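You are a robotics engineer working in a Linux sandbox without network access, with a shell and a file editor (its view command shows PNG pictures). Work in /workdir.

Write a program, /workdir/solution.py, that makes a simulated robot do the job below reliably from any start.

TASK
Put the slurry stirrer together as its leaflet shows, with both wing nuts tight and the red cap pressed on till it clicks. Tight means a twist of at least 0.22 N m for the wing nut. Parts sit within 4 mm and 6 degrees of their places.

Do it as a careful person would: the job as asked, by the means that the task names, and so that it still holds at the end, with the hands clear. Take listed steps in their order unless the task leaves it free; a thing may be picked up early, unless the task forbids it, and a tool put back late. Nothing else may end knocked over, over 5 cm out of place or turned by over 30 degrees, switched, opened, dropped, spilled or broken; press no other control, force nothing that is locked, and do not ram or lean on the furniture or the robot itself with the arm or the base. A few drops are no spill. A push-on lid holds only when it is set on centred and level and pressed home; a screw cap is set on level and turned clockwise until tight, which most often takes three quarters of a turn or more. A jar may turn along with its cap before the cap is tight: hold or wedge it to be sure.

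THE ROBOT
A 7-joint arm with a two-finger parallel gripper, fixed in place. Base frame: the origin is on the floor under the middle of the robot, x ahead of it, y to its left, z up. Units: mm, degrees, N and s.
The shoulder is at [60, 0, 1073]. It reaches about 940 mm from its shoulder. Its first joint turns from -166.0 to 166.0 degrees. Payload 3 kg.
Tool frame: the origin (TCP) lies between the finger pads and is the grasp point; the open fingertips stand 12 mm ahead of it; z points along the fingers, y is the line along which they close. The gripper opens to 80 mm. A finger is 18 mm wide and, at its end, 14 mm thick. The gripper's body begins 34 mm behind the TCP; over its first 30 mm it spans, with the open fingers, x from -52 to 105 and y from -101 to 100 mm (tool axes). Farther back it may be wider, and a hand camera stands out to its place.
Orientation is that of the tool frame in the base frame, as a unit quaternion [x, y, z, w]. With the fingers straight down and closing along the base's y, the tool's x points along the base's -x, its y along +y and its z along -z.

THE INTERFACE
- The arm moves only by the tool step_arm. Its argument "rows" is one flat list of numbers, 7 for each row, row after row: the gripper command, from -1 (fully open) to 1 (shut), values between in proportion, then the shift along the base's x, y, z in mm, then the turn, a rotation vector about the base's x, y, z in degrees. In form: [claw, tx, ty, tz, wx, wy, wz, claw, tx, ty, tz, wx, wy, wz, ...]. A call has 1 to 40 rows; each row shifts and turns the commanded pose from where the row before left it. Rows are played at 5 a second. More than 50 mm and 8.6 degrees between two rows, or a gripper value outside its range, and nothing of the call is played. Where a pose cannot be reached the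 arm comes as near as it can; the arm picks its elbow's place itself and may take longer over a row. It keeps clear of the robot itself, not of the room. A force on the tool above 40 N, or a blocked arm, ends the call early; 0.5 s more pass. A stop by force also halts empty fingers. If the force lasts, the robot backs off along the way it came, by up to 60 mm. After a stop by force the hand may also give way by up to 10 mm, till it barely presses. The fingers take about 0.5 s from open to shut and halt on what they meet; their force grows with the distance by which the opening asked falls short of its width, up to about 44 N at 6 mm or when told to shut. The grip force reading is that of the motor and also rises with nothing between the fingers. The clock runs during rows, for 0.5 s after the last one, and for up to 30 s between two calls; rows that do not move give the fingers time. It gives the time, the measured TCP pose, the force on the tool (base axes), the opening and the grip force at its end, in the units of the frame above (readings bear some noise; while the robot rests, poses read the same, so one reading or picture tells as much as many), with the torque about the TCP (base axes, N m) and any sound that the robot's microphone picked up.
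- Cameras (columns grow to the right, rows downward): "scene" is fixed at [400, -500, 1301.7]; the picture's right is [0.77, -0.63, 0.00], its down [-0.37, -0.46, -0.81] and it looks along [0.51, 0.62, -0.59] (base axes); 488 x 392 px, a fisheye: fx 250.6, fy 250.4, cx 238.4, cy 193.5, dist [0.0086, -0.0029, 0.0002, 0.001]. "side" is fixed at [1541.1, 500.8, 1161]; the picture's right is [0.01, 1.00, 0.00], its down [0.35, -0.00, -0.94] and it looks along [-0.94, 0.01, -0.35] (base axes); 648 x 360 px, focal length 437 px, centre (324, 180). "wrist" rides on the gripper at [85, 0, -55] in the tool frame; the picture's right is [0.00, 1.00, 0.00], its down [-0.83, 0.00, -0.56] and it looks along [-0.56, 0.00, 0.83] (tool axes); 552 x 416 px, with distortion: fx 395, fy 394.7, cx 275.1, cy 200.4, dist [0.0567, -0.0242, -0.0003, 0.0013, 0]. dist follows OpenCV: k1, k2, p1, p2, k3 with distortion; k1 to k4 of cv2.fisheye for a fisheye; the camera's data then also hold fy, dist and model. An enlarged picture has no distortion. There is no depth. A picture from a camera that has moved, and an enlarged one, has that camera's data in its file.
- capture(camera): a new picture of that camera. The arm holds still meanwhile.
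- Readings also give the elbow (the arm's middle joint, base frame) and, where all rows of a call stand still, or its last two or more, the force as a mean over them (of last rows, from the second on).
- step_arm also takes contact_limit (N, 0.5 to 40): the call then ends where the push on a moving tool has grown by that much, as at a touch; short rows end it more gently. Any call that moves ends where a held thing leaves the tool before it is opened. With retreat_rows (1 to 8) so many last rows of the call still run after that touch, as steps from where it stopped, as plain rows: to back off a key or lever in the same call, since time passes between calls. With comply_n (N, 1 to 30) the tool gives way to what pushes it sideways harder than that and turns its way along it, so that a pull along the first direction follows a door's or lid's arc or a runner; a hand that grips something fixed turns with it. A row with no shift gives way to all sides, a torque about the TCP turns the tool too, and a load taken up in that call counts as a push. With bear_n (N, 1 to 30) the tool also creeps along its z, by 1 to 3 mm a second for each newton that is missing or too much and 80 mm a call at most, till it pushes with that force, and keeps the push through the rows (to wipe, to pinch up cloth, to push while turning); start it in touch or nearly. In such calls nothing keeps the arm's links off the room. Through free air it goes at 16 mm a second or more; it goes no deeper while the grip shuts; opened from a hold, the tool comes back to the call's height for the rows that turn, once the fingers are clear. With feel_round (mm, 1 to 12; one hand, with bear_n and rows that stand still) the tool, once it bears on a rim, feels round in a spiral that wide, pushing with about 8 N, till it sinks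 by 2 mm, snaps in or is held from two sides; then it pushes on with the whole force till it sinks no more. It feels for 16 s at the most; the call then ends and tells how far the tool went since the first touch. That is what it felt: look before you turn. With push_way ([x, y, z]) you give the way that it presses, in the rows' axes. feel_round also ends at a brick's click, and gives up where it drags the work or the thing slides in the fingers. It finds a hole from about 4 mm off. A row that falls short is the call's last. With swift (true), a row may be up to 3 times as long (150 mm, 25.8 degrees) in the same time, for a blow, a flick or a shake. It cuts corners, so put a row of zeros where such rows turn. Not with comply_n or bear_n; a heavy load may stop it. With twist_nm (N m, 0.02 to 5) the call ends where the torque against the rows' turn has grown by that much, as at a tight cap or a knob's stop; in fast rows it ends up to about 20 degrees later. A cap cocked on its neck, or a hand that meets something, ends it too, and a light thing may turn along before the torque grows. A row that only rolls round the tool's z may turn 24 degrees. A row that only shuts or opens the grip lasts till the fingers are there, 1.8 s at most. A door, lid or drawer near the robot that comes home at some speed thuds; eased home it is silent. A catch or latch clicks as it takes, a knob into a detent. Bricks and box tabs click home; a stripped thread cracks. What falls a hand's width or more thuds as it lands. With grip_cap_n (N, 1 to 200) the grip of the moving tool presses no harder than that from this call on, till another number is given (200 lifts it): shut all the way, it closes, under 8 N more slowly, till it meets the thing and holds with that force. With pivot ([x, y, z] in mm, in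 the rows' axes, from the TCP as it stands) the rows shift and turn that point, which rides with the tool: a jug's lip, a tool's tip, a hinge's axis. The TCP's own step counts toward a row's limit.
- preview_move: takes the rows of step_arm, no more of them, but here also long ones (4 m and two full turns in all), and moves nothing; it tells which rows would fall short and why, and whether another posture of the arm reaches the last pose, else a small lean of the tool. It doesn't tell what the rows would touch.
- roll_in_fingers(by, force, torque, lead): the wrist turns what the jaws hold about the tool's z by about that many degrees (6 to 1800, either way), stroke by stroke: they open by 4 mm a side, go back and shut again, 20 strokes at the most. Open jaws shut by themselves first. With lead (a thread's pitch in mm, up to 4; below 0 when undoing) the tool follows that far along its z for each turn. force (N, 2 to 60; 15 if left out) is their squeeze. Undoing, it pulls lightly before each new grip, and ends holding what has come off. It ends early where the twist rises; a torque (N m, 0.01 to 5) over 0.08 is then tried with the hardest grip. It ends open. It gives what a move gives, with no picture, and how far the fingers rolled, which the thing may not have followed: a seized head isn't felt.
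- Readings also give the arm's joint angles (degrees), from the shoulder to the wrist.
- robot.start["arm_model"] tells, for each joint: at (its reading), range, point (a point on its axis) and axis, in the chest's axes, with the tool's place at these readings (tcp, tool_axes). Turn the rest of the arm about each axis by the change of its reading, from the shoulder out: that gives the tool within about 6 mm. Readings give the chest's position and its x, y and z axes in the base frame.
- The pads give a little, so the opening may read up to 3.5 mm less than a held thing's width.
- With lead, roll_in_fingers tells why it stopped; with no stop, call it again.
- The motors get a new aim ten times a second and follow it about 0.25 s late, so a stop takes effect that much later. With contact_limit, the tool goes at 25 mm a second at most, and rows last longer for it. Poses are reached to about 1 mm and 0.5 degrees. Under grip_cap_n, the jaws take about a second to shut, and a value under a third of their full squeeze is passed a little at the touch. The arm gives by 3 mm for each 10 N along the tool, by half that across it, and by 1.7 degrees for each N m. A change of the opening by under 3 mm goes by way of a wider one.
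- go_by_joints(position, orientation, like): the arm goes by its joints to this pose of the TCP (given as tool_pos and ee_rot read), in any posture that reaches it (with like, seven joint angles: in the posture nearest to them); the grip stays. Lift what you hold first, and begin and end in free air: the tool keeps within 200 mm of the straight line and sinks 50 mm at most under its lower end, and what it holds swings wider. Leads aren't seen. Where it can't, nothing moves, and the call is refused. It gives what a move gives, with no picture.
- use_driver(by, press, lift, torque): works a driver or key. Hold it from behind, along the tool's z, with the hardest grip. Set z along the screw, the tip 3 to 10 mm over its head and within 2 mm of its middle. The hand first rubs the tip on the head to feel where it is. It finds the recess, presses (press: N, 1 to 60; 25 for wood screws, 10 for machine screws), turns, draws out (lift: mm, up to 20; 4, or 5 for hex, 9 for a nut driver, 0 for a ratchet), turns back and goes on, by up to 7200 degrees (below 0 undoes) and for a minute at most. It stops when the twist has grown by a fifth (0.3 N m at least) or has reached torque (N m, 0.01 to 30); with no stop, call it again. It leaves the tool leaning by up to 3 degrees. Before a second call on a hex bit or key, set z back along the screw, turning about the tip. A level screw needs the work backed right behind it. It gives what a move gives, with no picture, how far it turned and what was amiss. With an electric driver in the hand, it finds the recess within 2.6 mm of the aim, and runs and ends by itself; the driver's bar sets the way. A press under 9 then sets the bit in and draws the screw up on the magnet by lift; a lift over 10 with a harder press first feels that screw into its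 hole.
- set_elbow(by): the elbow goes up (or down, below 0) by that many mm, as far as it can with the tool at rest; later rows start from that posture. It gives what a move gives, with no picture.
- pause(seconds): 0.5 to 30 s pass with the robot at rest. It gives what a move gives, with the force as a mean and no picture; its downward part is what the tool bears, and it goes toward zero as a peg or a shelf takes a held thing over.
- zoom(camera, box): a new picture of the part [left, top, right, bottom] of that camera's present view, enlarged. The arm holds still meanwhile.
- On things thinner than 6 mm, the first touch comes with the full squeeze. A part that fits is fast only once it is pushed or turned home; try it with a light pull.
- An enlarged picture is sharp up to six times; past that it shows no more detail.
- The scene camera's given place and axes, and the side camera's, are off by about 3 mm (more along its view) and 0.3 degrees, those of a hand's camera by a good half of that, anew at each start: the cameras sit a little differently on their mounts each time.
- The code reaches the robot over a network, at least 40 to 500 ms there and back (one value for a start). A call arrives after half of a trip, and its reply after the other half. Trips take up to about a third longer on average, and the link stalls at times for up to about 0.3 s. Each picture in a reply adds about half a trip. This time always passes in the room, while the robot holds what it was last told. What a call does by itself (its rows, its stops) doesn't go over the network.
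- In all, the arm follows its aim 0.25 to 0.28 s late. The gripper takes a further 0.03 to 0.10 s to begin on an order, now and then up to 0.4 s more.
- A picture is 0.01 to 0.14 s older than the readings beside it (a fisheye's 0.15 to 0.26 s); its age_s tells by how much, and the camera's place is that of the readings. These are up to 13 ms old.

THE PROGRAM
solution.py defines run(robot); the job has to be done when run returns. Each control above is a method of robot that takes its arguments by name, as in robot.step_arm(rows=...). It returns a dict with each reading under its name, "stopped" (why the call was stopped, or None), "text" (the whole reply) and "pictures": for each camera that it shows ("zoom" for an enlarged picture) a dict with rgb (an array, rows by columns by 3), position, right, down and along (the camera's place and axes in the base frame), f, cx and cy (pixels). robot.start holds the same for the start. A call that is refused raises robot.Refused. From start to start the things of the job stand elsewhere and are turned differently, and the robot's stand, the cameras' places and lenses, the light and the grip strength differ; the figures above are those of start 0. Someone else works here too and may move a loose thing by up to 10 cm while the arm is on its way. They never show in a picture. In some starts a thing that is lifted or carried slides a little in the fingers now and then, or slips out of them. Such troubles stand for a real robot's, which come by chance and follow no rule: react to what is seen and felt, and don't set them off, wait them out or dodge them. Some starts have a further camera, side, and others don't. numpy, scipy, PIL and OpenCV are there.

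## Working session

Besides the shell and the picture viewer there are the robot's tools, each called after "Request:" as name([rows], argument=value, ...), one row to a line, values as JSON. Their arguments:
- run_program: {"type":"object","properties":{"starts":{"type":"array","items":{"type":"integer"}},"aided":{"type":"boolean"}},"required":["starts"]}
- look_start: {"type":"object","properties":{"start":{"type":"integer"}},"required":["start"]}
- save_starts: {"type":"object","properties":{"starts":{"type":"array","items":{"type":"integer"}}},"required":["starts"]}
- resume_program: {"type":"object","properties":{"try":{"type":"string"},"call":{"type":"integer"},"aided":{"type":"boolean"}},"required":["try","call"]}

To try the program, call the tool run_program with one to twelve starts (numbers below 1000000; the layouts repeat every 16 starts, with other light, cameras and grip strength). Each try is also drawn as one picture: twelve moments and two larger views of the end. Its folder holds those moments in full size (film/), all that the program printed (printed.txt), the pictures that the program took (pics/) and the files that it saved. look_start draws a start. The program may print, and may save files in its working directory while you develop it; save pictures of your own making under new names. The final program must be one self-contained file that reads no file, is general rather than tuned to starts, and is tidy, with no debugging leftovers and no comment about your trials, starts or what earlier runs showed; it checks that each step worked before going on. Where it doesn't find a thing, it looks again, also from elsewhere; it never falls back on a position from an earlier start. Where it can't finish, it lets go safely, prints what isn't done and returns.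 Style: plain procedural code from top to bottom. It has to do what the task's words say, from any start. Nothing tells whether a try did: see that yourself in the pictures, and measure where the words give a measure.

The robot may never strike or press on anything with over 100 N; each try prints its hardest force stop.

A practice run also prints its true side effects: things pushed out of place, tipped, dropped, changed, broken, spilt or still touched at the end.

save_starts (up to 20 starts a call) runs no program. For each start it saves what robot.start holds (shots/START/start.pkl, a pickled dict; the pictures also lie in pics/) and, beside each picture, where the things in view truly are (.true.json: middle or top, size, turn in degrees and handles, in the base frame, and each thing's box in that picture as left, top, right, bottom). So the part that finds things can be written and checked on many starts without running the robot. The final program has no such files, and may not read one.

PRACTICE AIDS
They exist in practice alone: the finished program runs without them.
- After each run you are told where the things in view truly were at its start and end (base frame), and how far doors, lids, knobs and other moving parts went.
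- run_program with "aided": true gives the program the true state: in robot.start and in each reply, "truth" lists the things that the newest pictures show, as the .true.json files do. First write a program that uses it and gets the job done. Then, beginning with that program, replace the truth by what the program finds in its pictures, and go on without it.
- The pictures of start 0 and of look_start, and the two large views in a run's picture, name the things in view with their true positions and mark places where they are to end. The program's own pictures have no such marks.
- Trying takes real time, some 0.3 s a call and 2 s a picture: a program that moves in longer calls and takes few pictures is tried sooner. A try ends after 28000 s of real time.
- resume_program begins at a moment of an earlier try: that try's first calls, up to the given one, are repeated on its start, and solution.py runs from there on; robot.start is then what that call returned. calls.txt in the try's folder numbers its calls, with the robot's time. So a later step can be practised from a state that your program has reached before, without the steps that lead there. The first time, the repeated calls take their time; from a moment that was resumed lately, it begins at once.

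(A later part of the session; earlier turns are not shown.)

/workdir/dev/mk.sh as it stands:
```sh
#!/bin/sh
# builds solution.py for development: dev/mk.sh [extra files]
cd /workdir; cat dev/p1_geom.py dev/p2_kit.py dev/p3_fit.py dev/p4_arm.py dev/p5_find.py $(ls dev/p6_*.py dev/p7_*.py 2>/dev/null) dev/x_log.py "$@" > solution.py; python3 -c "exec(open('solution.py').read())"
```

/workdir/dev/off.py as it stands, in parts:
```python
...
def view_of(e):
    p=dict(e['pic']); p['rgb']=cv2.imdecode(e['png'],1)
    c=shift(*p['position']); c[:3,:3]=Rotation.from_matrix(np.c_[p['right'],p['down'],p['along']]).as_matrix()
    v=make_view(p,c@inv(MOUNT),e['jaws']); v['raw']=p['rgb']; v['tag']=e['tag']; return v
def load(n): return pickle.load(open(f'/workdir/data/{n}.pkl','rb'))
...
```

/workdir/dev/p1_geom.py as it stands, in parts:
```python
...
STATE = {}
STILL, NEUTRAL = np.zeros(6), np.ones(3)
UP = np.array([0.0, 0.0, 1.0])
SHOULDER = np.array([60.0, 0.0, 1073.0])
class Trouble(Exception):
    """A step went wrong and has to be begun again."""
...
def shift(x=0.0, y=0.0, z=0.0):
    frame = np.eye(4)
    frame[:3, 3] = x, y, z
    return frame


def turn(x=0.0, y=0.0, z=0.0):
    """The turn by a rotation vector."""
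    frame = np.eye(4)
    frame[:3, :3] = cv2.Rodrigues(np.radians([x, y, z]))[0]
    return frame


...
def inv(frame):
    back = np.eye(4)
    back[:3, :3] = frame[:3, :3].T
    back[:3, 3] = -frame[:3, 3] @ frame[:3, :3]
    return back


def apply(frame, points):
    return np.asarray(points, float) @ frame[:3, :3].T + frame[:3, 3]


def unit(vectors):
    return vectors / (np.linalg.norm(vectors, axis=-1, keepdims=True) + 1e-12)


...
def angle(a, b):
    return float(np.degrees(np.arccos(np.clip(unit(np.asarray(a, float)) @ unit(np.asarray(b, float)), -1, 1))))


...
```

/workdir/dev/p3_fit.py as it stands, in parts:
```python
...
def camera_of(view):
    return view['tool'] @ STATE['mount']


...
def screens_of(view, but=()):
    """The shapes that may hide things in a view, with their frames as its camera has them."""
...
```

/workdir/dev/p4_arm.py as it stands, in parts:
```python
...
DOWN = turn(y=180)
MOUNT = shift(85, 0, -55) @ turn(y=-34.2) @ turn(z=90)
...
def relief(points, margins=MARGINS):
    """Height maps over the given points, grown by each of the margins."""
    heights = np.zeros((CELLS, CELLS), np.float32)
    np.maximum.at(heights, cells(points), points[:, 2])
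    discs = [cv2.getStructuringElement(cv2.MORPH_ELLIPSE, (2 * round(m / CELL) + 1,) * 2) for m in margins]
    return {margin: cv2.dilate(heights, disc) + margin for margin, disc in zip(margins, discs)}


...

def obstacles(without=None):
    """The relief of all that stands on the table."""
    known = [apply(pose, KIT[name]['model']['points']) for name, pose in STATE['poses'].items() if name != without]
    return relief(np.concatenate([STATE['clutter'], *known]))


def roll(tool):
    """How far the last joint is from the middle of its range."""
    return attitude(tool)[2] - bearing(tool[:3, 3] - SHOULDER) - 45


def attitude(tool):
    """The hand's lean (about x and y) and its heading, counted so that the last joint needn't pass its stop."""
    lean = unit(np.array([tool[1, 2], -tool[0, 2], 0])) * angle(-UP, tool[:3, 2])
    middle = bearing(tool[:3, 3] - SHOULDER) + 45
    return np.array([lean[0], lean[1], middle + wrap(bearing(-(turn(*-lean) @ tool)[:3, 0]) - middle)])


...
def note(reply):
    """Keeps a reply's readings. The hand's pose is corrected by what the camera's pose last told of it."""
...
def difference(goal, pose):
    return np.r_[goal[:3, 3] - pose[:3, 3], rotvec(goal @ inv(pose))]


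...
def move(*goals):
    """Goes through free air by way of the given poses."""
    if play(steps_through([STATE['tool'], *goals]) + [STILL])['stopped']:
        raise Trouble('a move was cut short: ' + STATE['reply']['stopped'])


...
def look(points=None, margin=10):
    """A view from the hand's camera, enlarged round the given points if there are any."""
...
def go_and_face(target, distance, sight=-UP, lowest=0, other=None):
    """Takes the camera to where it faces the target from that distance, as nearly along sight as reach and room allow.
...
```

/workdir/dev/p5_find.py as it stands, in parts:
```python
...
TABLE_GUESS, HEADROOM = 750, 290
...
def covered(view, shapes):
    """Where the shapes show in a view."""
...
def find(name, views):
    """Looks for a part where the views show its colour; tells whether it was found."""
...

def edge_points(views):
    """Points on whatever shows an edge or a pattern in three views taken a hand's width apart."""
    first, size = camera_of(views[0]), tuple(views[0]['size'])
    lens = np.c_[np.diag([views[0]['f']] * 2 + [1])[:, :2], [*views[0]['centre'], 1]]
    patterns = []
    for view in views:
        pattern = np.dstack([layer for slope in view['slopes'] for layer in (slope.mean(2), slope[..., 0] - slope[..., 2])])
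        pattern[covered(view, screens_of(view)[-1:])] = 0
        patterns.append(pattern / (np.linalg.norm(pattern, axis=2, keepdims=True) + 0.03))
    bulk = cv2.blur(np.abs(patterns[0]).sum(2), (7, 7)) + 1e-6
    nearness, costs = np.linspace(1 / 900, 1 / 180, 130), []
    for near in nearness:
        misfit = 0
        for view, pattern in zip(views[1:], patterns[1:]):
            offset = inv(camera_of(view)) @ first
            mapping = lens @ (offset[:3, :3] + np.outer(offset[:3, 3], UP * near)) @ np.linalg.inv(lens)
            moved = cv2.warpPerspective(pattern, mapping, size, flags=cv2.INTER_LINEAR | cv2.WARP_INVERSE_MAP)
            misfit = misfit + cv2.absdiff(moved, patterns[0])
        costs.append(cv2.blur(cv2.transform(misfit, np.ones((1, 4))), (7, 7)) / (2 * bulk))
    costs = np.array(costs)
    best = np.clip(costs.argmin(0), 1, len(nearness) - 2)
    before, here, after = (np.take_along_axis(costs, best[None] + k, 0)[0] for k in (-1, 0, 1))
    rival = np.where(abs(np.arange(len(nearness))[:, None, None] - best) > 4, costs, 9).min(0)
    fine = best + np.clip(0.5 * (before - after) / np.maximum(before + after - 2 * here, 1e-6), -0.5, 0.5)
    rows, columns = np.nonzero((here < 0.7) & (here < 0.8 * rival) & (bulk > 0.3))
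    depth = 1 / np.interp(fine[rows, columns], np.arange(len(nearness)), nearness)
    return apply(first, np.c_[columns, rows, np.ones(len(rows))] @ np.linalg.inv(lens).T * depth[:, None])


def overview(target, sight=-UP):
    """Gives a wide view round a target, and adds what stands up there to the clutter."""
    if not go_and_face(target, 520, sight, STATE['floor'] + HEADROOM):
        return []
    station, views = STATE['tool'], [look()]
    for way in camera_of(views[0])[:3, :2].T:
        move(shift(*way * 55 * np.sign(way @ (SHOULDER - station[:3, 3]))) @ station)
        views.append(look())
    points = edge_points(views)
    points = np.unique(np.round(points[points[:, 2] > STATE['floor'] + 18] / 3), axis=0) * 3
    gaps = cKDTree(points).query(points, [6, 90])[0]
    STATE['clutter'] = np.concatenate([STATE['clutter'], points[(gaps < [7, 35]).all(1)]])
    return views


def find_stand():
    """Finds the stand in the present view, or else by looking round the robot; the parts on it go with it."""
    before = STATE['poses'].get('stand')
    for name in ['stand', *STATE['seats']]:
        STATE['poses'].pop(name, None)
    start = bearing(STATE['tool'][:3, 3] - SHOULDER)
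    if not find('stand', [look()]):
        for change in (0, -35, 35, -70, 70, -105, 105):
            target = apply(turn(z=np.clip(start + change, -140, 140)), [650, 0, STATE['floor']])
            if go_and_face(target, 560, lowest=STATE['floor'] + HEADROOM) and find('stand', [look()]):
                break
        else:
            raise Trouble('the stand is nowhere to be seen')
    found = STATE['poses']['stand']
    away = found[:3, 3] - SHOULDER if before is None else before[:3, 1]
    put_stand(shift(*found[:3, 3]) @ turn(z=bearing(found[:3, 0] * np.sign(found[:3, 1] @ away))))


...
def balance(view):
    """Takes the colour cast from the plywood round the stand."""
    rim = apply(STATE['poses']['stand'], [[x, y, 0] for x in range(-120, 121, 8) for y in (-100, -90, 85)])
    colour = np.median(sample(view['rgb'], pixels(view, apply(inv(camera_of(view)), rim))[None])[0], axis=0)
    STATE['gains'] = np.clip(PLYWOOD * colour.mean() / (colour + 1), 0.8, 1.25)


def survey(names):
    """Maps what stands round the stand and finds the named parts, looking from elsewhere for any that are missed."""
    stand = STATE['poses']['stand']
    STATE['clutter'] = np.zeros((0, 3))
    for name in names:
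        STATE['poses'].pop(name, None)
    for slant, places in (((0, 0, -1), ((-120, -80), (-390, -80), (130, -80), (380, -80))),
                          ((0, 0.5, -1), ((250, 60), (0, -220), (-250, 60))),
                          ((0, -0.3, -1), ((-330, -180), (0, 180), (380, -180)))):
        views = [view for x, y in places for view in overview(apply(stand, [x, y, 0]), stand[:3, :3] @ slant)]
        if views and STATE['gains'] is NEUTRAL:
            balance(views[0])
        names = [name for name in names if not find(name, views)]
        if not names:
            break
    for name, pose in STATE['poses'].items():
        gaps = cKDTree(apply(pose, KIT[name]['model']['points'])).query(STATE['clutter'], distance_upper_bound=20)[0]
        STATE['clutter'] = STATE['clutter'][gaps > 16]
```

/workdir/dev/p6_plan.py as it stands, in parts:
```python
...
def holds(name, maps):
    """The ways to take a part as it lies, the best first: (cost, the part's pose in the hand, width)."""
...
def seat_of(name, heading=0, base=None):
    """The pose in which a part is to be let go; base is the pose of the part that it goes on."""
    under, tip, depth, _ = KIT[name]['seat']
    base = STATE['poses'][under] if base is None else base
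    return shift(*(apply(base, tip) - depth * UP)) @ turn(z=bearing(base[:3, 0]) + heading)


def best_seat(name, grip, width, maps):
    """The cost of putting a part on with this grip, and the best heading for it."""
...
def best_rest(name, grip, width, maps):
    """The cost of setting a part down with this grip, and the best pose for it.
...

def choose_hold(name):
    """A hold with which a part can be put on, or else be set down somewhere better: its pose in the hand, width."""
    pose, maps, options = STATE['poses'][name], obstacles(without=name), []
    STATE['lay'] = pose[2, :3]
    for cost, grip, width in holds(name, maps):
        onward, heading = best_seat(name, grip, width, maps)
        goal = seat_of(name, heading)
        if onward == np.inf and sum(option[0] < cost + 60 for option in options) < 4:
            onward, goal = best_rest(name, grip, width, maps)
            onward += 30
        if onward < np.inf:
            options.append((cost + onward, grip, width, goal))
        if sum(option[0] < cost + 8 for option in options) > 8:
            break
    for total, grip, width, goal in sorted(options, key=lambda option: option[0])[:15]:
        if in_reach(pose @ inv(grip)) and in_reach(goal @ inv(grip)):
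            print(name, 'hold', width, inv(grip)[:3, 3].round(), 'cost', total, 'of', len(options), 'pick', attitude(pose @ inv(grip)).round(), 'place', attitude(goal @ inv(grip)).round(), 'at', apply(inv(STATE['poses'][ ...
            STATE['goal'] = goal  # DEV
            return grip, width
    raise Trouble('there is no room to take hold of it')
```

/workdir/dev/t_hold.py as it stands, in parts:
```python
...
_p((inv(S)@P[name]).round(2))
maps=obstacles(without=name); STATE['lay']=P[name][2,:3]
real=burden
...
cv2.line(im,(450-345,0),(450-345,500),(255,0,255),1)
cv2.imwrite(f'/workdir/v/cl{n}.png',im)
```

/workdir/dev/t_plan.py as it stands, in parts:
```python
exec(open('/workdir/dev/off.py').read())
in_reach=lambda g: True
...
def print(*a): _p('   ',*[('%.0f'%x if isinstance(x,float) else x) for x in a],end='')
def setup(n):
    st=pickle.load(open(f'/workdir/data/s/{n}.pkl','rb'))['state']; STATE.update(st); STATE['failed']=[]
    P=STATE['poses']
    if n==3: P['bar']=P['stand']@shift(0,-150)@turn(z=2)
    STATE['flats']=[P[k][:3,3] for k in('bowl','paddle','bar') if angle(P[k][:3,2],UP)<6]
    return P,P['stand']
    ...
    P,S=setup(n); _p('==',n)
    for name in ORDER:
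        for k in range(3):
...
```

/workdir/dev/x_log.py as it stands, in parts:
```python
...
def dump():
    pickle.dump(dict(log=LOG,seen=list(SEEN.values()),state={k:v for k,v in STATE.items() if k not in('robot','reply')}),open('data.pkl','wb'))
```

View /workdir/v/a.png

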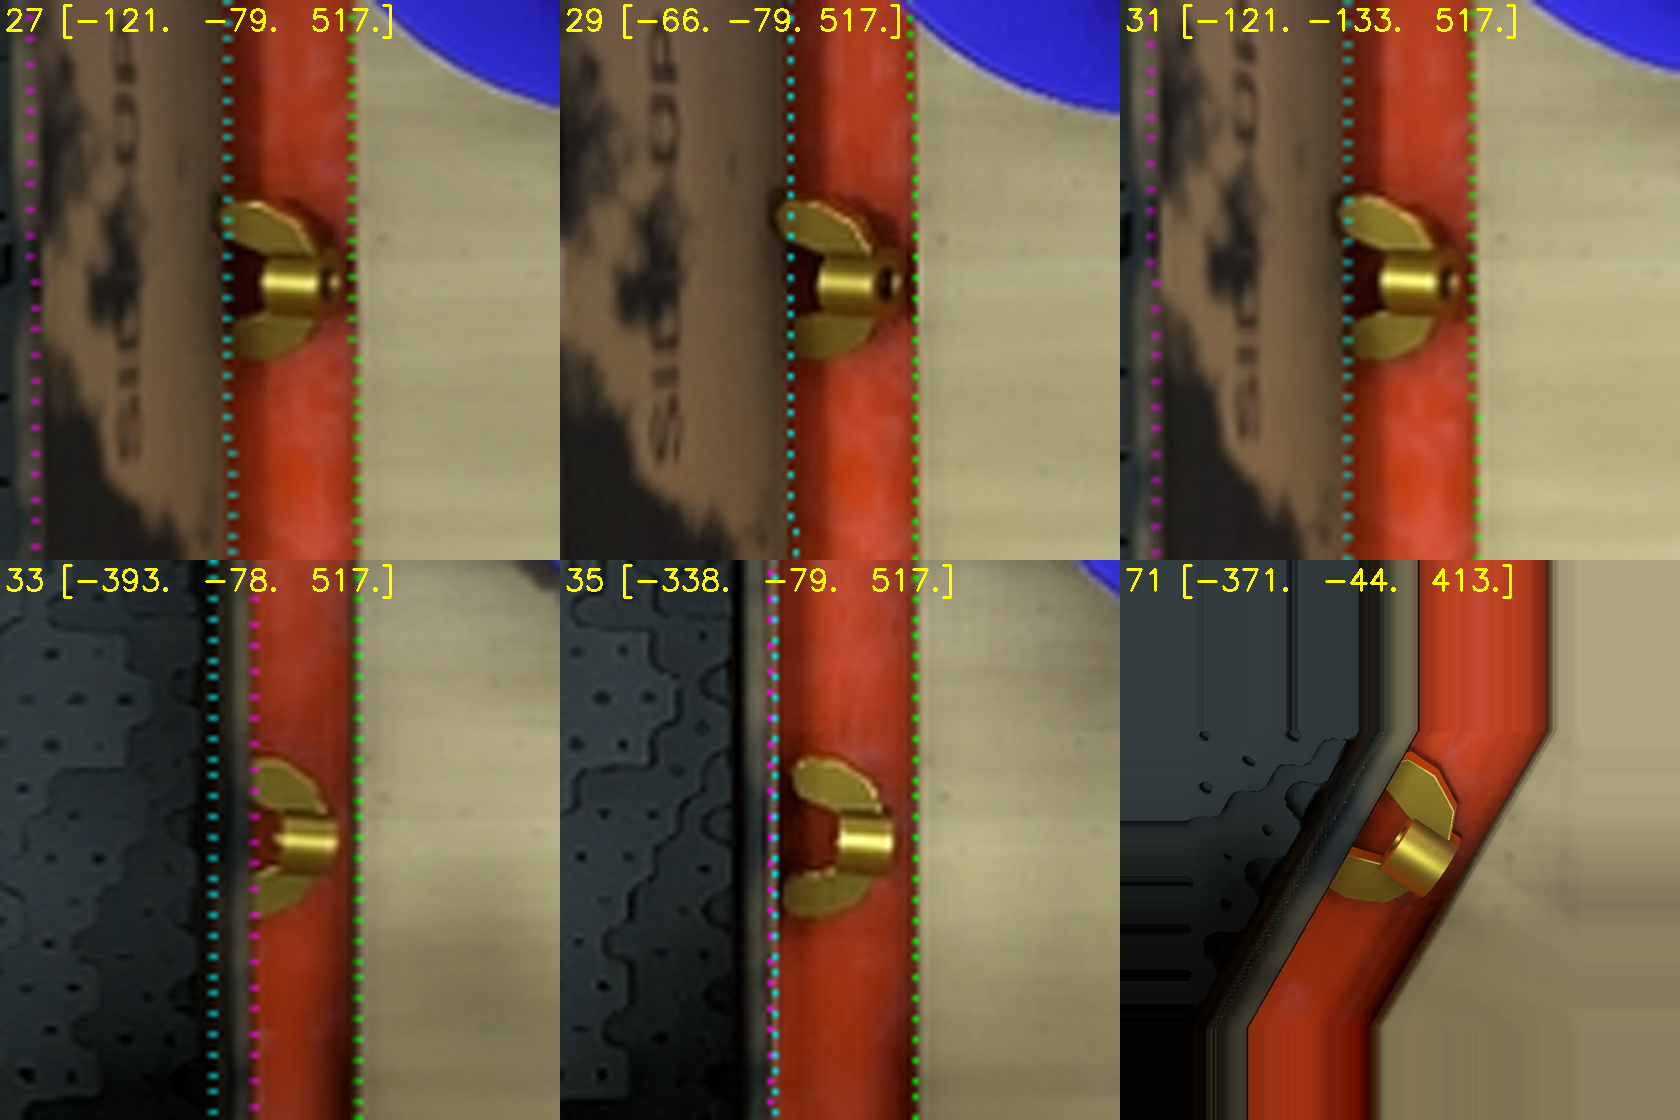

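```bash
cd /workdir; python3 - <<'E'
p='dev/p5_find.py'; s=open(p).read()
i=s.index('def edge_points'); j=s.index('def find_stand')
s=s[:i]+'''def edge_points(views):
    """Points over the table on whatever shows an edge or a pattern in three views, the known parts aside."""
    first, size = camera_of(views[0]), tuple(views[0]['size'])
    lens = np.c_[np.diag([views[0]['f']] * 2 + [1])[:, :2], [*views[0]['centre'], 1]]
    patterns = []
    for view in views:
        pattern = np.dstack([layer for slope in view['slopes'] for layer in (slope.mean(2), slope[..., 0] - slope[..., 2])])
        pattern[covered(view, screens_of(view))] = 0
        patterns.append(pattern / (np.linalg.norm(pattern, axis=2, keepdims=True) + 0.03))
    bulk = cv2.blur(np.abs(patterns[0]).sum(2), (7, 7)) + 1e-6
    nearness, costs = np.linspace(1 / 900, 1 / 180, 130), []
    for near in nearness:
        misfit = 0
        for view, pattern in zip(views[1:], patterns[1:]):
            offset = inv(camera_of(view)) @ first
            mapping = lens @ (offset[:3, :3] + np.outer(offset[:3, 3], UP * near)) @ np.linalg.inv(lens)
            moved = cv2.warpPerspective(pattern, mapping, size, flags=cv2.INTER_LINEAR | cv2.WARP_INVERSE_MAP)
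            misfit = misfit + cv2.absdiff(moved, patterns[0])
        costs.append(cv2.blur(cv2.transform(misfit, np.ones((1, 4))), (7, 7)) / (2 * bulk))
    costs = np.array(costs)
    best = np.clip(costs.argmin(0), 1, len(nearness) - 2)
    before, here, after = (np.take_along_axis(costs, best[None] + k, 0)[0] for k in (-1, 0, 1))
    rival = np.where(abs(np.arange(len(nearness))[:, None, None] - best) > 4, costs, 9).min(0)
    fine = best + np.clip(0.5 * (before - after) / np.maximum(before + after - 2 * here, 1e-6), -0.5, 0.5)
    rows, columns = np.nonzero((here < 0.7) & (here < 0.8 * rival) & (bulk > 0.3))
    depth = 1 / np.interp(fine[rows, columns], np.arange(len(nearness)), nearness)
    points = apply(first, np.c_[columns, rows, np.ones(len(rows))] @ np.linalg.inv(lens).T * depth[:, None])
    contrast = np.linalg.norm(np.dstack(views[0]['slopes']), axis=2)
    sharp = (contrast > 0.7 * cv2.dilate(contrast, np.ones((7, 7))))[rows, columns]
    high = points[:, 2] > STATE['floor'] + 18
    gaps = cKDTree(points[high]).query(points[high & sharp], [25, 700], distance_upper_bound=40)[0]
    return points[high & sharp][(gaps < [6, 40]).all(1)]


def overview(target, sight=-UP):
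    """Gives three wide views round a target, taken a hand's width apart."""
    if not go_and_face(target, 520, sight, STATE['floor'] + HEADROOM):
        return []
    station, views = STATE['tool'], [look()]
    for way in camera_of(views[0])[:3, :2].T:
        move(shift(*way * 55 * np.sign(way @ (SHOULDER - station[:3, 3]))) @ station)
        views.append(look())
    return views


'''+s[j:]
i=s.index('def survey')
s=s[:i]+'''def survey(names):
    """Finds the named parts, looking from elsewhere for any that are missed, and maps what else stands about."""
    stand, triples = STATE['poses']['stand'], []
    for name in names:
        STATE['poses'].pop(name, None)
    for slant, places in (((0, 0, -1), ((-120, -80), (-390, -80), (130, -80), (380, -80))),
                          ((0, 0.5, -1), ((250, 60), (0, -220), (-250, 60))),
                          ((0, -0.3, -1), ((-330, -180), (0, 180), (380, -180)))):
        round_ = [overview(apply(stand, [x, y, 0]), stand[:3, :3] @ slant) for x, y in places]
        triples += [views for views in round_ if views]
        if triples and STATE['gains'] is NEUTRAL:
            balance(triples[0][0])
        names = [name for name in names if not find(name, sum(round_, []))]
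        if not names:
            break
    STATE['clutter'] = np.concatenate([np.zeros((0, 3)), *map(edge_points, triples)])
'''
open(p,'w').write(s)
E
cat > dev/t_cl.py <<'E'
exec(open('/workdir/dev/off.py').read())
ims=[]
for n in map(int,sys.argv[1:]):
    f=f'/workdir/data/s/{n}.pkl'; d=pickle.load(open(f,'rb')); STATE.update(d['state']); S=STATE['poses']['stand']; t=time.time()
    if n==3: STATE['poses']['bar']=S@shift(-1,-150)@turn(z=2)
    V=[view_of(e) for e in d['log'] if e['tag'][0]=='overview']
    C=np.concatenate([edge_points(V[k:k+3]) for k in range(0,len(V),3)]); d['state']['clutter']=C; pickle.dump(d,open(f,'wb'))
    C=apply(inv(S),C); W=C[(C[:,0]<-300)&(C[:,0]>-360)&(C[:,1]<160)&(C[:,2]>60)]
    G=C[(abs(C[:,0])<330)&(C[:,1]<170)]
    print(n,len(C),'wall x',np.percentile(W[:,0],[90,99,99.9,100]),'top',np.percentile(W[:,2],[50,99,100]),'ghosts',len(G),G[:,2].max(initial=0),'%.1fs'%(time.time()-t))
    im=np.zeros((500,1300,3),np.uint8)
    for q in C[np.argsort(C[:,2])]:
        cv2.circle(im,(int(600+q[0]),int(220-q[1])),1,tuple(int(c) for c in cv2.applyColorMap(np.uint8([[np.clip(q[2]*1.7,0,255)]]),cv2.COLORMAP_JET)[0,0]),-1)
    cv2.imwrite(f'/workdir/v/cl{n}.png',im)
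E
(python3 dev/t_cl.py 0 1 2 3 4 5 6 > /tmp/o1 & python3 dev/t_cl.py 7 8 9 10 11 12 13 14 > /tmp/o2; wait; cat /tmp/o1 /tmp/o2); python3 -c "
import cv2,numpy as np
cv2.imwrite('v/a.png',cv2.resize(np.vstack([np.hstack([cv2.imread(f'v/cl{n}.png') for n in r]) for r in ((1,5),(4,13))]),None,fx=.65,fy=.65,interpolation=cv2.INTER_AREA))"
```

```text
0 31931 wall x [-343.31 -341.91 -341.12 -341.08] top [85.88 90.87 91.36] ghosts 0 0.0 14.6s
1 17290 wall x [-343.93 -342.91 -342.   -341.89] top [80.84 86.62 88.8 ] ghosts 0 0.0 7.0s
2 16704 wall x [-343.7  -342.16 -341.57 -341.51] top [74.92 85.07 89.54] ghosts 0 0.0 6.6s
3 18773 wall x [-343.59 -342.51 -341.85 -341.77] top [75.57 86.56 87.68] ghosts 0 0.0 7.2s
4 20078 wall x [-345.36 -343.96 -342.61 -342.09] top [74.97 88.13 91.74] ghosts 0 0.0 6.8s
5 26241 wall x [-344.11 -343.07 -342.57 -342.36] top [82.45 88.18 91.83] ghosts 0 0.0 9.3s
6 17120 wall x [-343.66 -342.38 -340.92 -340.71] top [80.93 86.72 87.46] ghosts 0 0.0 6.3s
7 16392 wall x [-343.68 -341.84 -341.36 -341.09] top [74.2  83.34 85.25] ghosts 0 0.0 7.1s
8 18920 wall x [-345.08 -343.83 -342.79 -342.74] top [79.94 85.29 86.15] ghosts 0 0.0 6.8s
9 18896 wall x [-342.88 -341.56 -340.92 -340.26] top [74.8  85.7  87.14] ghosts 0 0.0 7.0s
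10 24595 wall x [-343.13 -341.67 -341.01 -340.82] top [86.81 91.58 92.77] ghosts 0 0.0 9.9s
11 19197 wall x [-343.43 -342.04 -341.34 -340.99] top [76.33 87.08 89.04] ghosts 0 0.0 6.9s
12 9657 wall x [-345.1  -343.72 -343.68 -343.68] top [84.44 89.05 89.31] ghosts 0 0.0 4.0s
13 26501 wall x [-343.59 -342.06 -340.94 -340.68] top [76.3  87.33 88.56] ghosts 0 0.0 9.6s
14 20359 wall x [-343.88 -342.52 -341.88 -341.64] top [78.54 86.95 88.71] ghosts 0 0.0 6.5s
```

View /workdir/v/a.png

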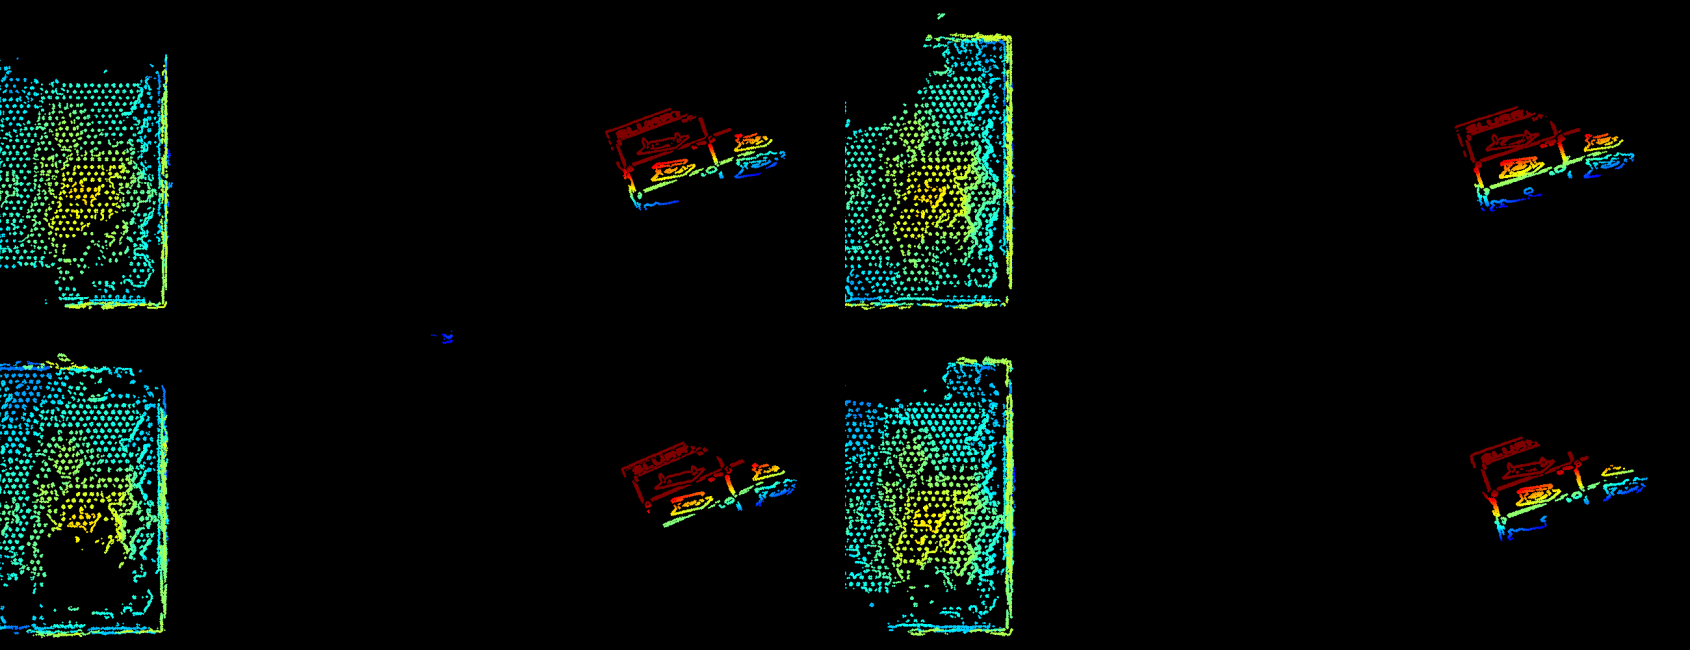

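```bash
cd /workdir; python3 - <<'E'
p='dev/p6_plan.py'; s=open(p).read()
i=s.index('def choose_hold')
s=s[:i]+'''def plans(name, maps):
    """Holds with which a part can be put on or else be set down better, the best first: (cost, grip, width, goal)."""
    options = []
    for cost, grip, width in holds(name, maps):
        onward, heading = best_seat(name, grip, width, maps)
        goal = seat_of(name, heading)
        if onward == np.inf and sum(option[0] < cost + 60 for option in options) < 4:
            onward, goal = best_rest(name, grip, width, maps)
            onward += 30
        if onward < np.inf:
            options.append((cost + onward, grip, width, goal))
        if sum(option[0] < cost + 8 for option in options) > 8:
            break
    return sorted(options, key=lambda option: option[0])[:15]


def choose_hold(name):
    """The part's pose in the hand and its width there, for the best hold that the arm reaches.

    Edges are mapped a little too wide, so where room is short the nearest clutter is taken to be that much farther.
    """
    pose = STATE['poses'][name]
    STATE['lay'] = pose[2, :3]
    offsets = (STATE['clutter'] - pose[:3, 3]) * [1, 1, 0]
    away = unit(offsets[np.linalg.norm(offsets, axis=1) < 90].sum(0))
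    for doubt in (0, 4, 7):
        for total, grip, width, goal in plans(name, obstacles(name, doubt * away)):
            if in_reach(pose @ inv(grip)) and in_reach(goal @ inv(grip)):
                print(name, 'hold', width, inv(grip)[:3, 3].round(), 'cost', total, 'doubt', doubt, 'pick', attitude(pose @ inv(grip)).round(), 'place', attitude(goal @ inv(grip)).round(), 'at', apply(inv(STATE['poses']['stand']), goal[:3, 3]).round(), 'tilt', round(angle(goal[:3, 2], UP)))  # DEV
                STATE['goal'] = goal  # DEV
                return grip, width
    raise Trouble('there is no room to take hold of it')
'''
open(p,'w').write(s)
p='dev/p4_arm.py'; s=open(p).read()
s=s.replace("def obstacles(without=None):","def obstacles(without=None, offset=0):").replace("relief(np.concatenate([STATE['clutter'], *known]))","relief(np.concatenate([STATE['clutter'] + offset, *known]))")
open(p,'w').write(s)
E
sed -i "s/^    for name in ORDER:/    for name in [k for k in ORDER if k in P]:/" dev/t_plan.py
(python3 dev/t_plan.py 0 1 2 3 4 5 6 > /tmp/o1 & python3 dev/t_plan.py 7 8 9 10 11 12 13 14 > /tmp/o2; wait; cat /tmp/o1 /tmp/o2 | grep -v "cost [0-9] \|cost [1-3][0-9] " | sed 's/\. / /g; s/\.\]/]/g; s/  */ /g')
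```

```text
== 0
 bar hold 38 [-92 0 16] cost 61 doubt 0 pick [ 10 12 137] place [ 11 11 135] at [ 0 -0 97] tilt 0 0.4s
 first nut hold 18 [-3 -1 16] cost 90 doubt 0 pick [ 25 17 123] place [ 8 -29 15] at [ 0 -150 -1] tilt 0 0.7s
 second nut hold 42 [-0 0 21] cost 47 doubt 0 pick [ 7 -0 90] place [ 0 7 180] at [102 -0 118] tilt 0 0.7s
== 1
 bar hold 38 [91 -0 15] cost 49 doubt 0 pick [-7 -5 92] place [-7 -0 90] at [ 0 -0 97] tilt 0 0.4s
 first nut TROUBLE there is no room to take hold of it
== 2
 bar hold 38 [91 0 15] cost 54 doubt 0 pick [ -6 -5 137] place [ -5 -5 135] at [-0 0 97] tilt 0 0.5s
 crank hold 22 [ 2 -1 17] cost 63 doubt 0 pick [ -5 -13 102] place [ 11 11 -45] at [ -0 0 114] tilt 0 0.7s
== 3
 bar hold 38 [-91 0 15] cost 56 doubt 0 pick [-5 5 47] place [-5 5 45] at [ 0 0 97] tilt 0 0.4s
 first nut hold 18 [-3 0 16] cost 81 doubt 0 pick [21 -9 65] place [23 0 90] at [218 105 1] tilt 0 0.7s
 crank hold 19 [55 -0 36] cost 51 doubt 0 pick [ 0 -0 -11] place [ 0 -0 30] at [ 0 0 114] tilt 0 0.6s
== 4
 bar hold 38 [91 -0 15] cost 54 doubt 0 pick [ -5 -6 137] place [ -5 -5 135] at [-0 0 97] tilt 0 0.5s
== 5
 bowl hold 8 [ 0 -0 52] cost 44 doubt 0 pick [22 0 90] place [ 22 6 105] at [ 0 -0 12] tilt 0 0.5s
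 bar hold 38 [-92 -0 15] cost 60 doubt 0 pick [ 11 11 137] place [ 11 11 135] at [ 0 -0 97] tilt 0 0.4s
 second nut hold 18 [-1 -0 15] cost 46 doubt 0 pick [ 3 5 144] place [ -0 7 180] at [102 -0 118] tilt 0 0.8s
== 6
 bar hold 38 [91 0 14] cost 54 doubt 0 pick [ -5 -5 137] place [ -5 -5 135] at [ 0 -0 97] tilt 0 0.4s
== 7
 bar hold 38 [91 -0 15] cost 49 doubt 0 pick [ -5 -6 137] place [ -5 -5 135] at [-0 -0 97] tilt 0 0.5s
 crank hold 22 [ 0 -0 14] cost 40 doubt 0 pick [ 0 1 74] place [ 0 -0 -45] at [ -0 -0 114] tilt 0 0.6s
== 8
 second nut hold 18 [-3 -0 17] cost 80 doubt 0 pick [30 -2 86] place [ 0 -30 -0] at [ -29 -166 -0] tilt 0 0.7s
== 9
 first nut hold 42 [ 0 -1 21] cost 71 doubt 0 pick [ 26 11 114] place [ 0 -30 -0] at [ -31 -200 -0] tilt 0 0.7s
 second nut hold 23 [-1 7 11] cost 214 doubt 0 pick [ 25 7 107] place [ 17 19 138] at [ -34 -186 9] tilt 90 0.4s
 second nut hold 42 [-2 7 20] cost 91 doubt 0 pick [ 23 -20 48] place [-10 -49 168] at [ -32 -201 1] tilt 10 1.3s
== 10
 bar hold 38 [-91 0 14] cost 56 doubt 0 pick [ -6 -3 137] place [ -5 -5 135] at [ 0 -0 97] tilt 0 0.5s
 first nut hold 42 [ 2 7 20] cost 103 doubt 0 pick [ 34 -16 244] place [ 7 -32 11] at [ -2 -152 1] tilt 20 1.4s
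== 11
 crank hold 19 [55 -0 36] cost 53 doubt 0 pick [ 7 8 -34] place [ -0 -0 150] at [ -0 0 114] tilt 0 0.7s
== 12
 crank hold 22 [ 1 0 15] cost 43 doubt 0 pick [ 5 -6 37] place [ 5 5 135] at [ -0 0 114] tilt 0 0.6s
== 13
 bar hold 38 [91 -0 14] cost 53 doubt 0 pick [ -4 -6 137] place [ -5 -5 135] at [ 0 0 97] tilt 0 0.4s
== 14
 paddle hold 12 [-1 1 94] cost 40 doubt 0 pick [ 1 -14 202] place [-22 -6 105] at [ 0 0 15] tilt 0 0.8s
 bar hold 38 [-90 -0 14] cost 40 doubt 0 pick [ 1 -2 115] place [ -0 0 135] at [ 0 0 97] tilt 0 0.4s
 crank hold 19 [55 0 36] cost 70 doubt 0 pick [ 6 -4 62] place [ 2 7 165] at [ 0 0 114] tilt 0 0.7s
```

```bash
cd /workdir; sed -i 's/^maps=obstacles(without=name)/maps=obstacles(name,S[:3,0]*-float((sys.argv+[0])[4]))/' dev/t_hold.py; python3 dev/t_hold.py 1 "first nut" 12 7
```

```text
[[  -0.1     0.02   -0.99 -316.85]
 [  -0.95   -0.3     0.09 -111.41]
 [  -0.29    0.96    0.05   -1.45]
 [   0.      0.      0.      1.  ]]
12 c32 w42 [-2.  7. 12.] att [33. -3. 84.] pen 12 at [-53.   2. -47.] [-348. -111.   74.] fing -748 low -4 strain 0.00 seat inf
20 c30 w42 [-2.  6. 12.] att [25. -3. 84.] pen 20 at [-44.  -2. -47.] [-348. -106.   67.] fing -748 low 10 strain 0.00 seat inf
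21 c30 w42 [-2.  6. 12.] att [ 25.  -3. 264.] pen -9 at [ 59.  -0. -72.] [-351. -108.   96.] fing -748 low 25 strain 1.68 seat inf
21 c32 w42 [-2.  7. 12.] att [ 33.  -3. 264.] pen -12 at [ 69.  -0. -67.] [-350. -108.   99.] fing -748 low 17 strain 1.68 seat inf
40 c27 w42 [-2.  6. 13.] att [18. -2. 84.] pen 40 at [-20.  96. -34.] [-348. -205.   44.] fing -748 low 23 strain 0.00 seat inf
40 c27 w42 [-2.  6. 13.] att [ 18.  -2. 264.] pen 40 at [ 20. -96. -34.] [-348. -205.   44.] fing -748 low 32 strain 1.68 seat inf
46 c24 w42 [-2.  5. 13.] att [11. -1. 84.] pen 46 at [-19.  62. -34.] [-348. -170.   41.] fing -748 low 34 strain 0.00 seat inf
46 c24 w42 [-2.  5. 13.] att [ 11.  -1. 264.] pen 46 at [ 19. -62. -34.] [-348. -170.   41.] fing -748 low 34 strain 1.68 seat inf
49 c20 w42 [-1.  4. 13.] att [ 3. -0. 84.] pen 49 at [-16.  57. -34.] [-350. -165.   38.] fing -748 low 37 strain 0.00 seat inf
49 c20 w42 [-1.  4. 13.] att [  3.  -0. 264.] pen 49 at [ 16. -57. -34.] [-350. -165.   38.] fing -748 low 37 strain 1.68 seat inf
67 c21 w42 [-1.  4. 13.] att [-4.  0. 84.] pen 51 at [-20.  37. -34.] [-356. -145.   36.] fing 67 low 36 strain 0.00 seat inf
67 c21 w42 [-1.  4. 13.] att [ -4.   0. 264.] pen 51 at [ 20. -37. -34.] [-356. -145.   36.] fing 67 low 36 strain 1.68 seat inf
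```

```bash
cd /workdir; cat > dev/e8.py <<'E'
def run(robot):
    STATE.update(robot=robot, mount=MOUNT, bias=np.zeros(6), gains=NEUTRAL, claw=-1.0, held=None, poses={}, seats={},
                 clutter=np.zeros((0, 3)), floor=TABLE_GUESS, flats=[], failed=[])
    note(robot.start)
    def at(p,a): return shift(*p)@turn(a[0],a[1])@turn(z=a[2])@DOWN
    def rep(g):
        r=STATE['reply']; builtins.print(attitude(g).round(),'roll %.0f'%roll(g),difference(STATE['tool'],g).round(1),r['joint angles'],r['elbow'])
    for a in ([33,-3,230],[33,-3,250],[33,-3,264],[33,-3,272]):
        g=at([466,524,765],a); builtins.print(a,in_reach(g))
    for a in ([33,-3,230],[33,-3,250],[33,-3,264],[33,-3,272],[33,-3,264],[0,0,264],[0,0,100]):
        g=at([466,524,900],a); move(g); rep(g)
    g=at([466,524,900],[33,-3,264]); move(g); rep(g)
    g=at([466,510,830],[33,-3,264]); move(g); rep(g)
    g=at([430,195,900],[0,0,100]); move(g); rep(g)
E
dev/mk.sh dev/e8.py
```

```text
(no output)
```

Request:
run_program(starts=[1], aided=true)

```text
start 1: the program ran to its end; ended at 35 s after 14 calls; force stops 0; side effects: none; picture: runs/017_start1/film.png
truly, at the start (base frame, mm): small stirrer bowl middle [583.0, 417.0, 795.0], turned -90.0 degrees; stirrer paddle middle [675.0, -32.0, 820.0], turned 6.0 degrees; bridge bar middle [428.0, 195.0, 766.0], turned -88.0 degrees; crank middle [483.0, -16.0, 782.0], turned -100.0 degrees; wing nut middle [467.0, 524.0, 759.0], turned -4.0 degrees; wing nut middle [342.0, 238.0, 763.0], turned 73.0 degrees; shaft cap middle [561.0, 5.0, 768.0], turned 6.0 degrees; plywood work board middle [528.0, 195.0, 754.0], turned -90.0 degrees; stirrer stand middle [578.0, 195.0, 819.0], turned -90.0 degrees
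truly, at the end (base frame, mm): small stirrer bowl middle [584.0, 416.0, 795.0], turned -89.0 degrees; stirrer paddle middle [675.0, -32.0, 820.0], turned 6.0 degrees; bridge bar middle [428.0, 195.0, 766.0], turned -88.0 degrees; crank middle [483.0, -16.0, 782.0], turned -100.0 degrees; wing nut middle [467.0, 524.0, 759.0], turned -4.0 degrees; wing nut middle [342.0, 238.0, 763.0], turned 73.0 degrees; shaft cap middle [561.0, 5.0, 768.0], turned 6.0 degrees; plywood work board middle [528.0, 195.0, 754.0], turned -90.0 degrees; stirrer stand middle [578.0, 195.0, 819.0], turned -90.0 degrees
[33, -3, 230] True
[33, -3, 250] True
[33, -3, 264] True
[33, -3, 272] True
[ 33.  -3. 230.] roll 133 [ 0.9  1.4  0.8 -0.   0.1  0.3] [20.3, 30.4, 33.5, 119.3, 25.8, 8.9, -208.6] [251.4, 119.6, 1313.8]
[ 33.  -3. 250.] roll 153 [-0.6 -0.3 -0.3  0.2 -0.1 -0.1] [10.0, 34.2, 41.6, 121.1, 1.2, 6.4, -209.9] [275.6, 93.5, 1299.7]
[ 33.  -3. 264.] roll 167 [ 0.4 -0.5  0.3 -0.2 -0.1 -0.1] [4.6, 37.3, 45.3, 120.4, -16.7, 7.5, -209.9] [293.2, 79.0, 1290.0]
[ 33.  -3. 272.] roll 175 [ 0.3 -0.3  0.6 -0.2  0.4 -0.1] [0.7, 40.1, 48.4, 119.4, -27.6, 9.3, -209.9] [306.5, 65.2, 1279.4]
[ 33.  -3. 264.] roll 167 [ 0.8  0.5  0.   0.2 -0.2  0.1] [0.4, 40.6, 48.6, 119.2, -30.0, 8.9, -200.4] [308.0, 64.6, 1277.6]
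[ -0.   0. 264.] roll 167 [-1.2 -0.6 -0.4  0.2 -0.   0.1] [15.0, 40.0, 43.5, 99.7, -33.1, 53.8, -192.1] [288.2, 119.0, 1276.3]
[  0.   0. 100.] roll 3 [ 1.2  0.1 -1.  -0.1  0.4 -0. ] [37.8, 32.5, 16.2, 100.1, -11.1, 49.3, -41.0] [232.7, 163.5, 1295.5]
[ 33.  -3. 264.] roll 167 [ 0.8  0.2 -0.3 -0.2  0.3  0.2] [-4.0, 44.7, 52.7, 117.6, -42.6, 12.4, -191.4] [322.2, 47.5, 1265.0]
[ 33.  -3. 264.] roll 168 [-0.4 -0.4 -0.9  0.3  0.3  0.1] [1.9, 49.5, 42.5, 116.9, -48.3, 4.2, -189.1] [334.9, 63.8, 1232.4]
[  0.   0. 100.] roll 27 [ 1.1 -0.9 -0.5  0.1  0.2 -0. ] [-14.5, -4.7, 43.1, 152.4, 6.5, 31.4, -77.1] [106.8, 46.6, 1393.4]
```

```bash
cd /workdir; cat runs/017_start1/out.txt
```

```text
cat: runs/017_start1/out.txt: No such file or directory
```

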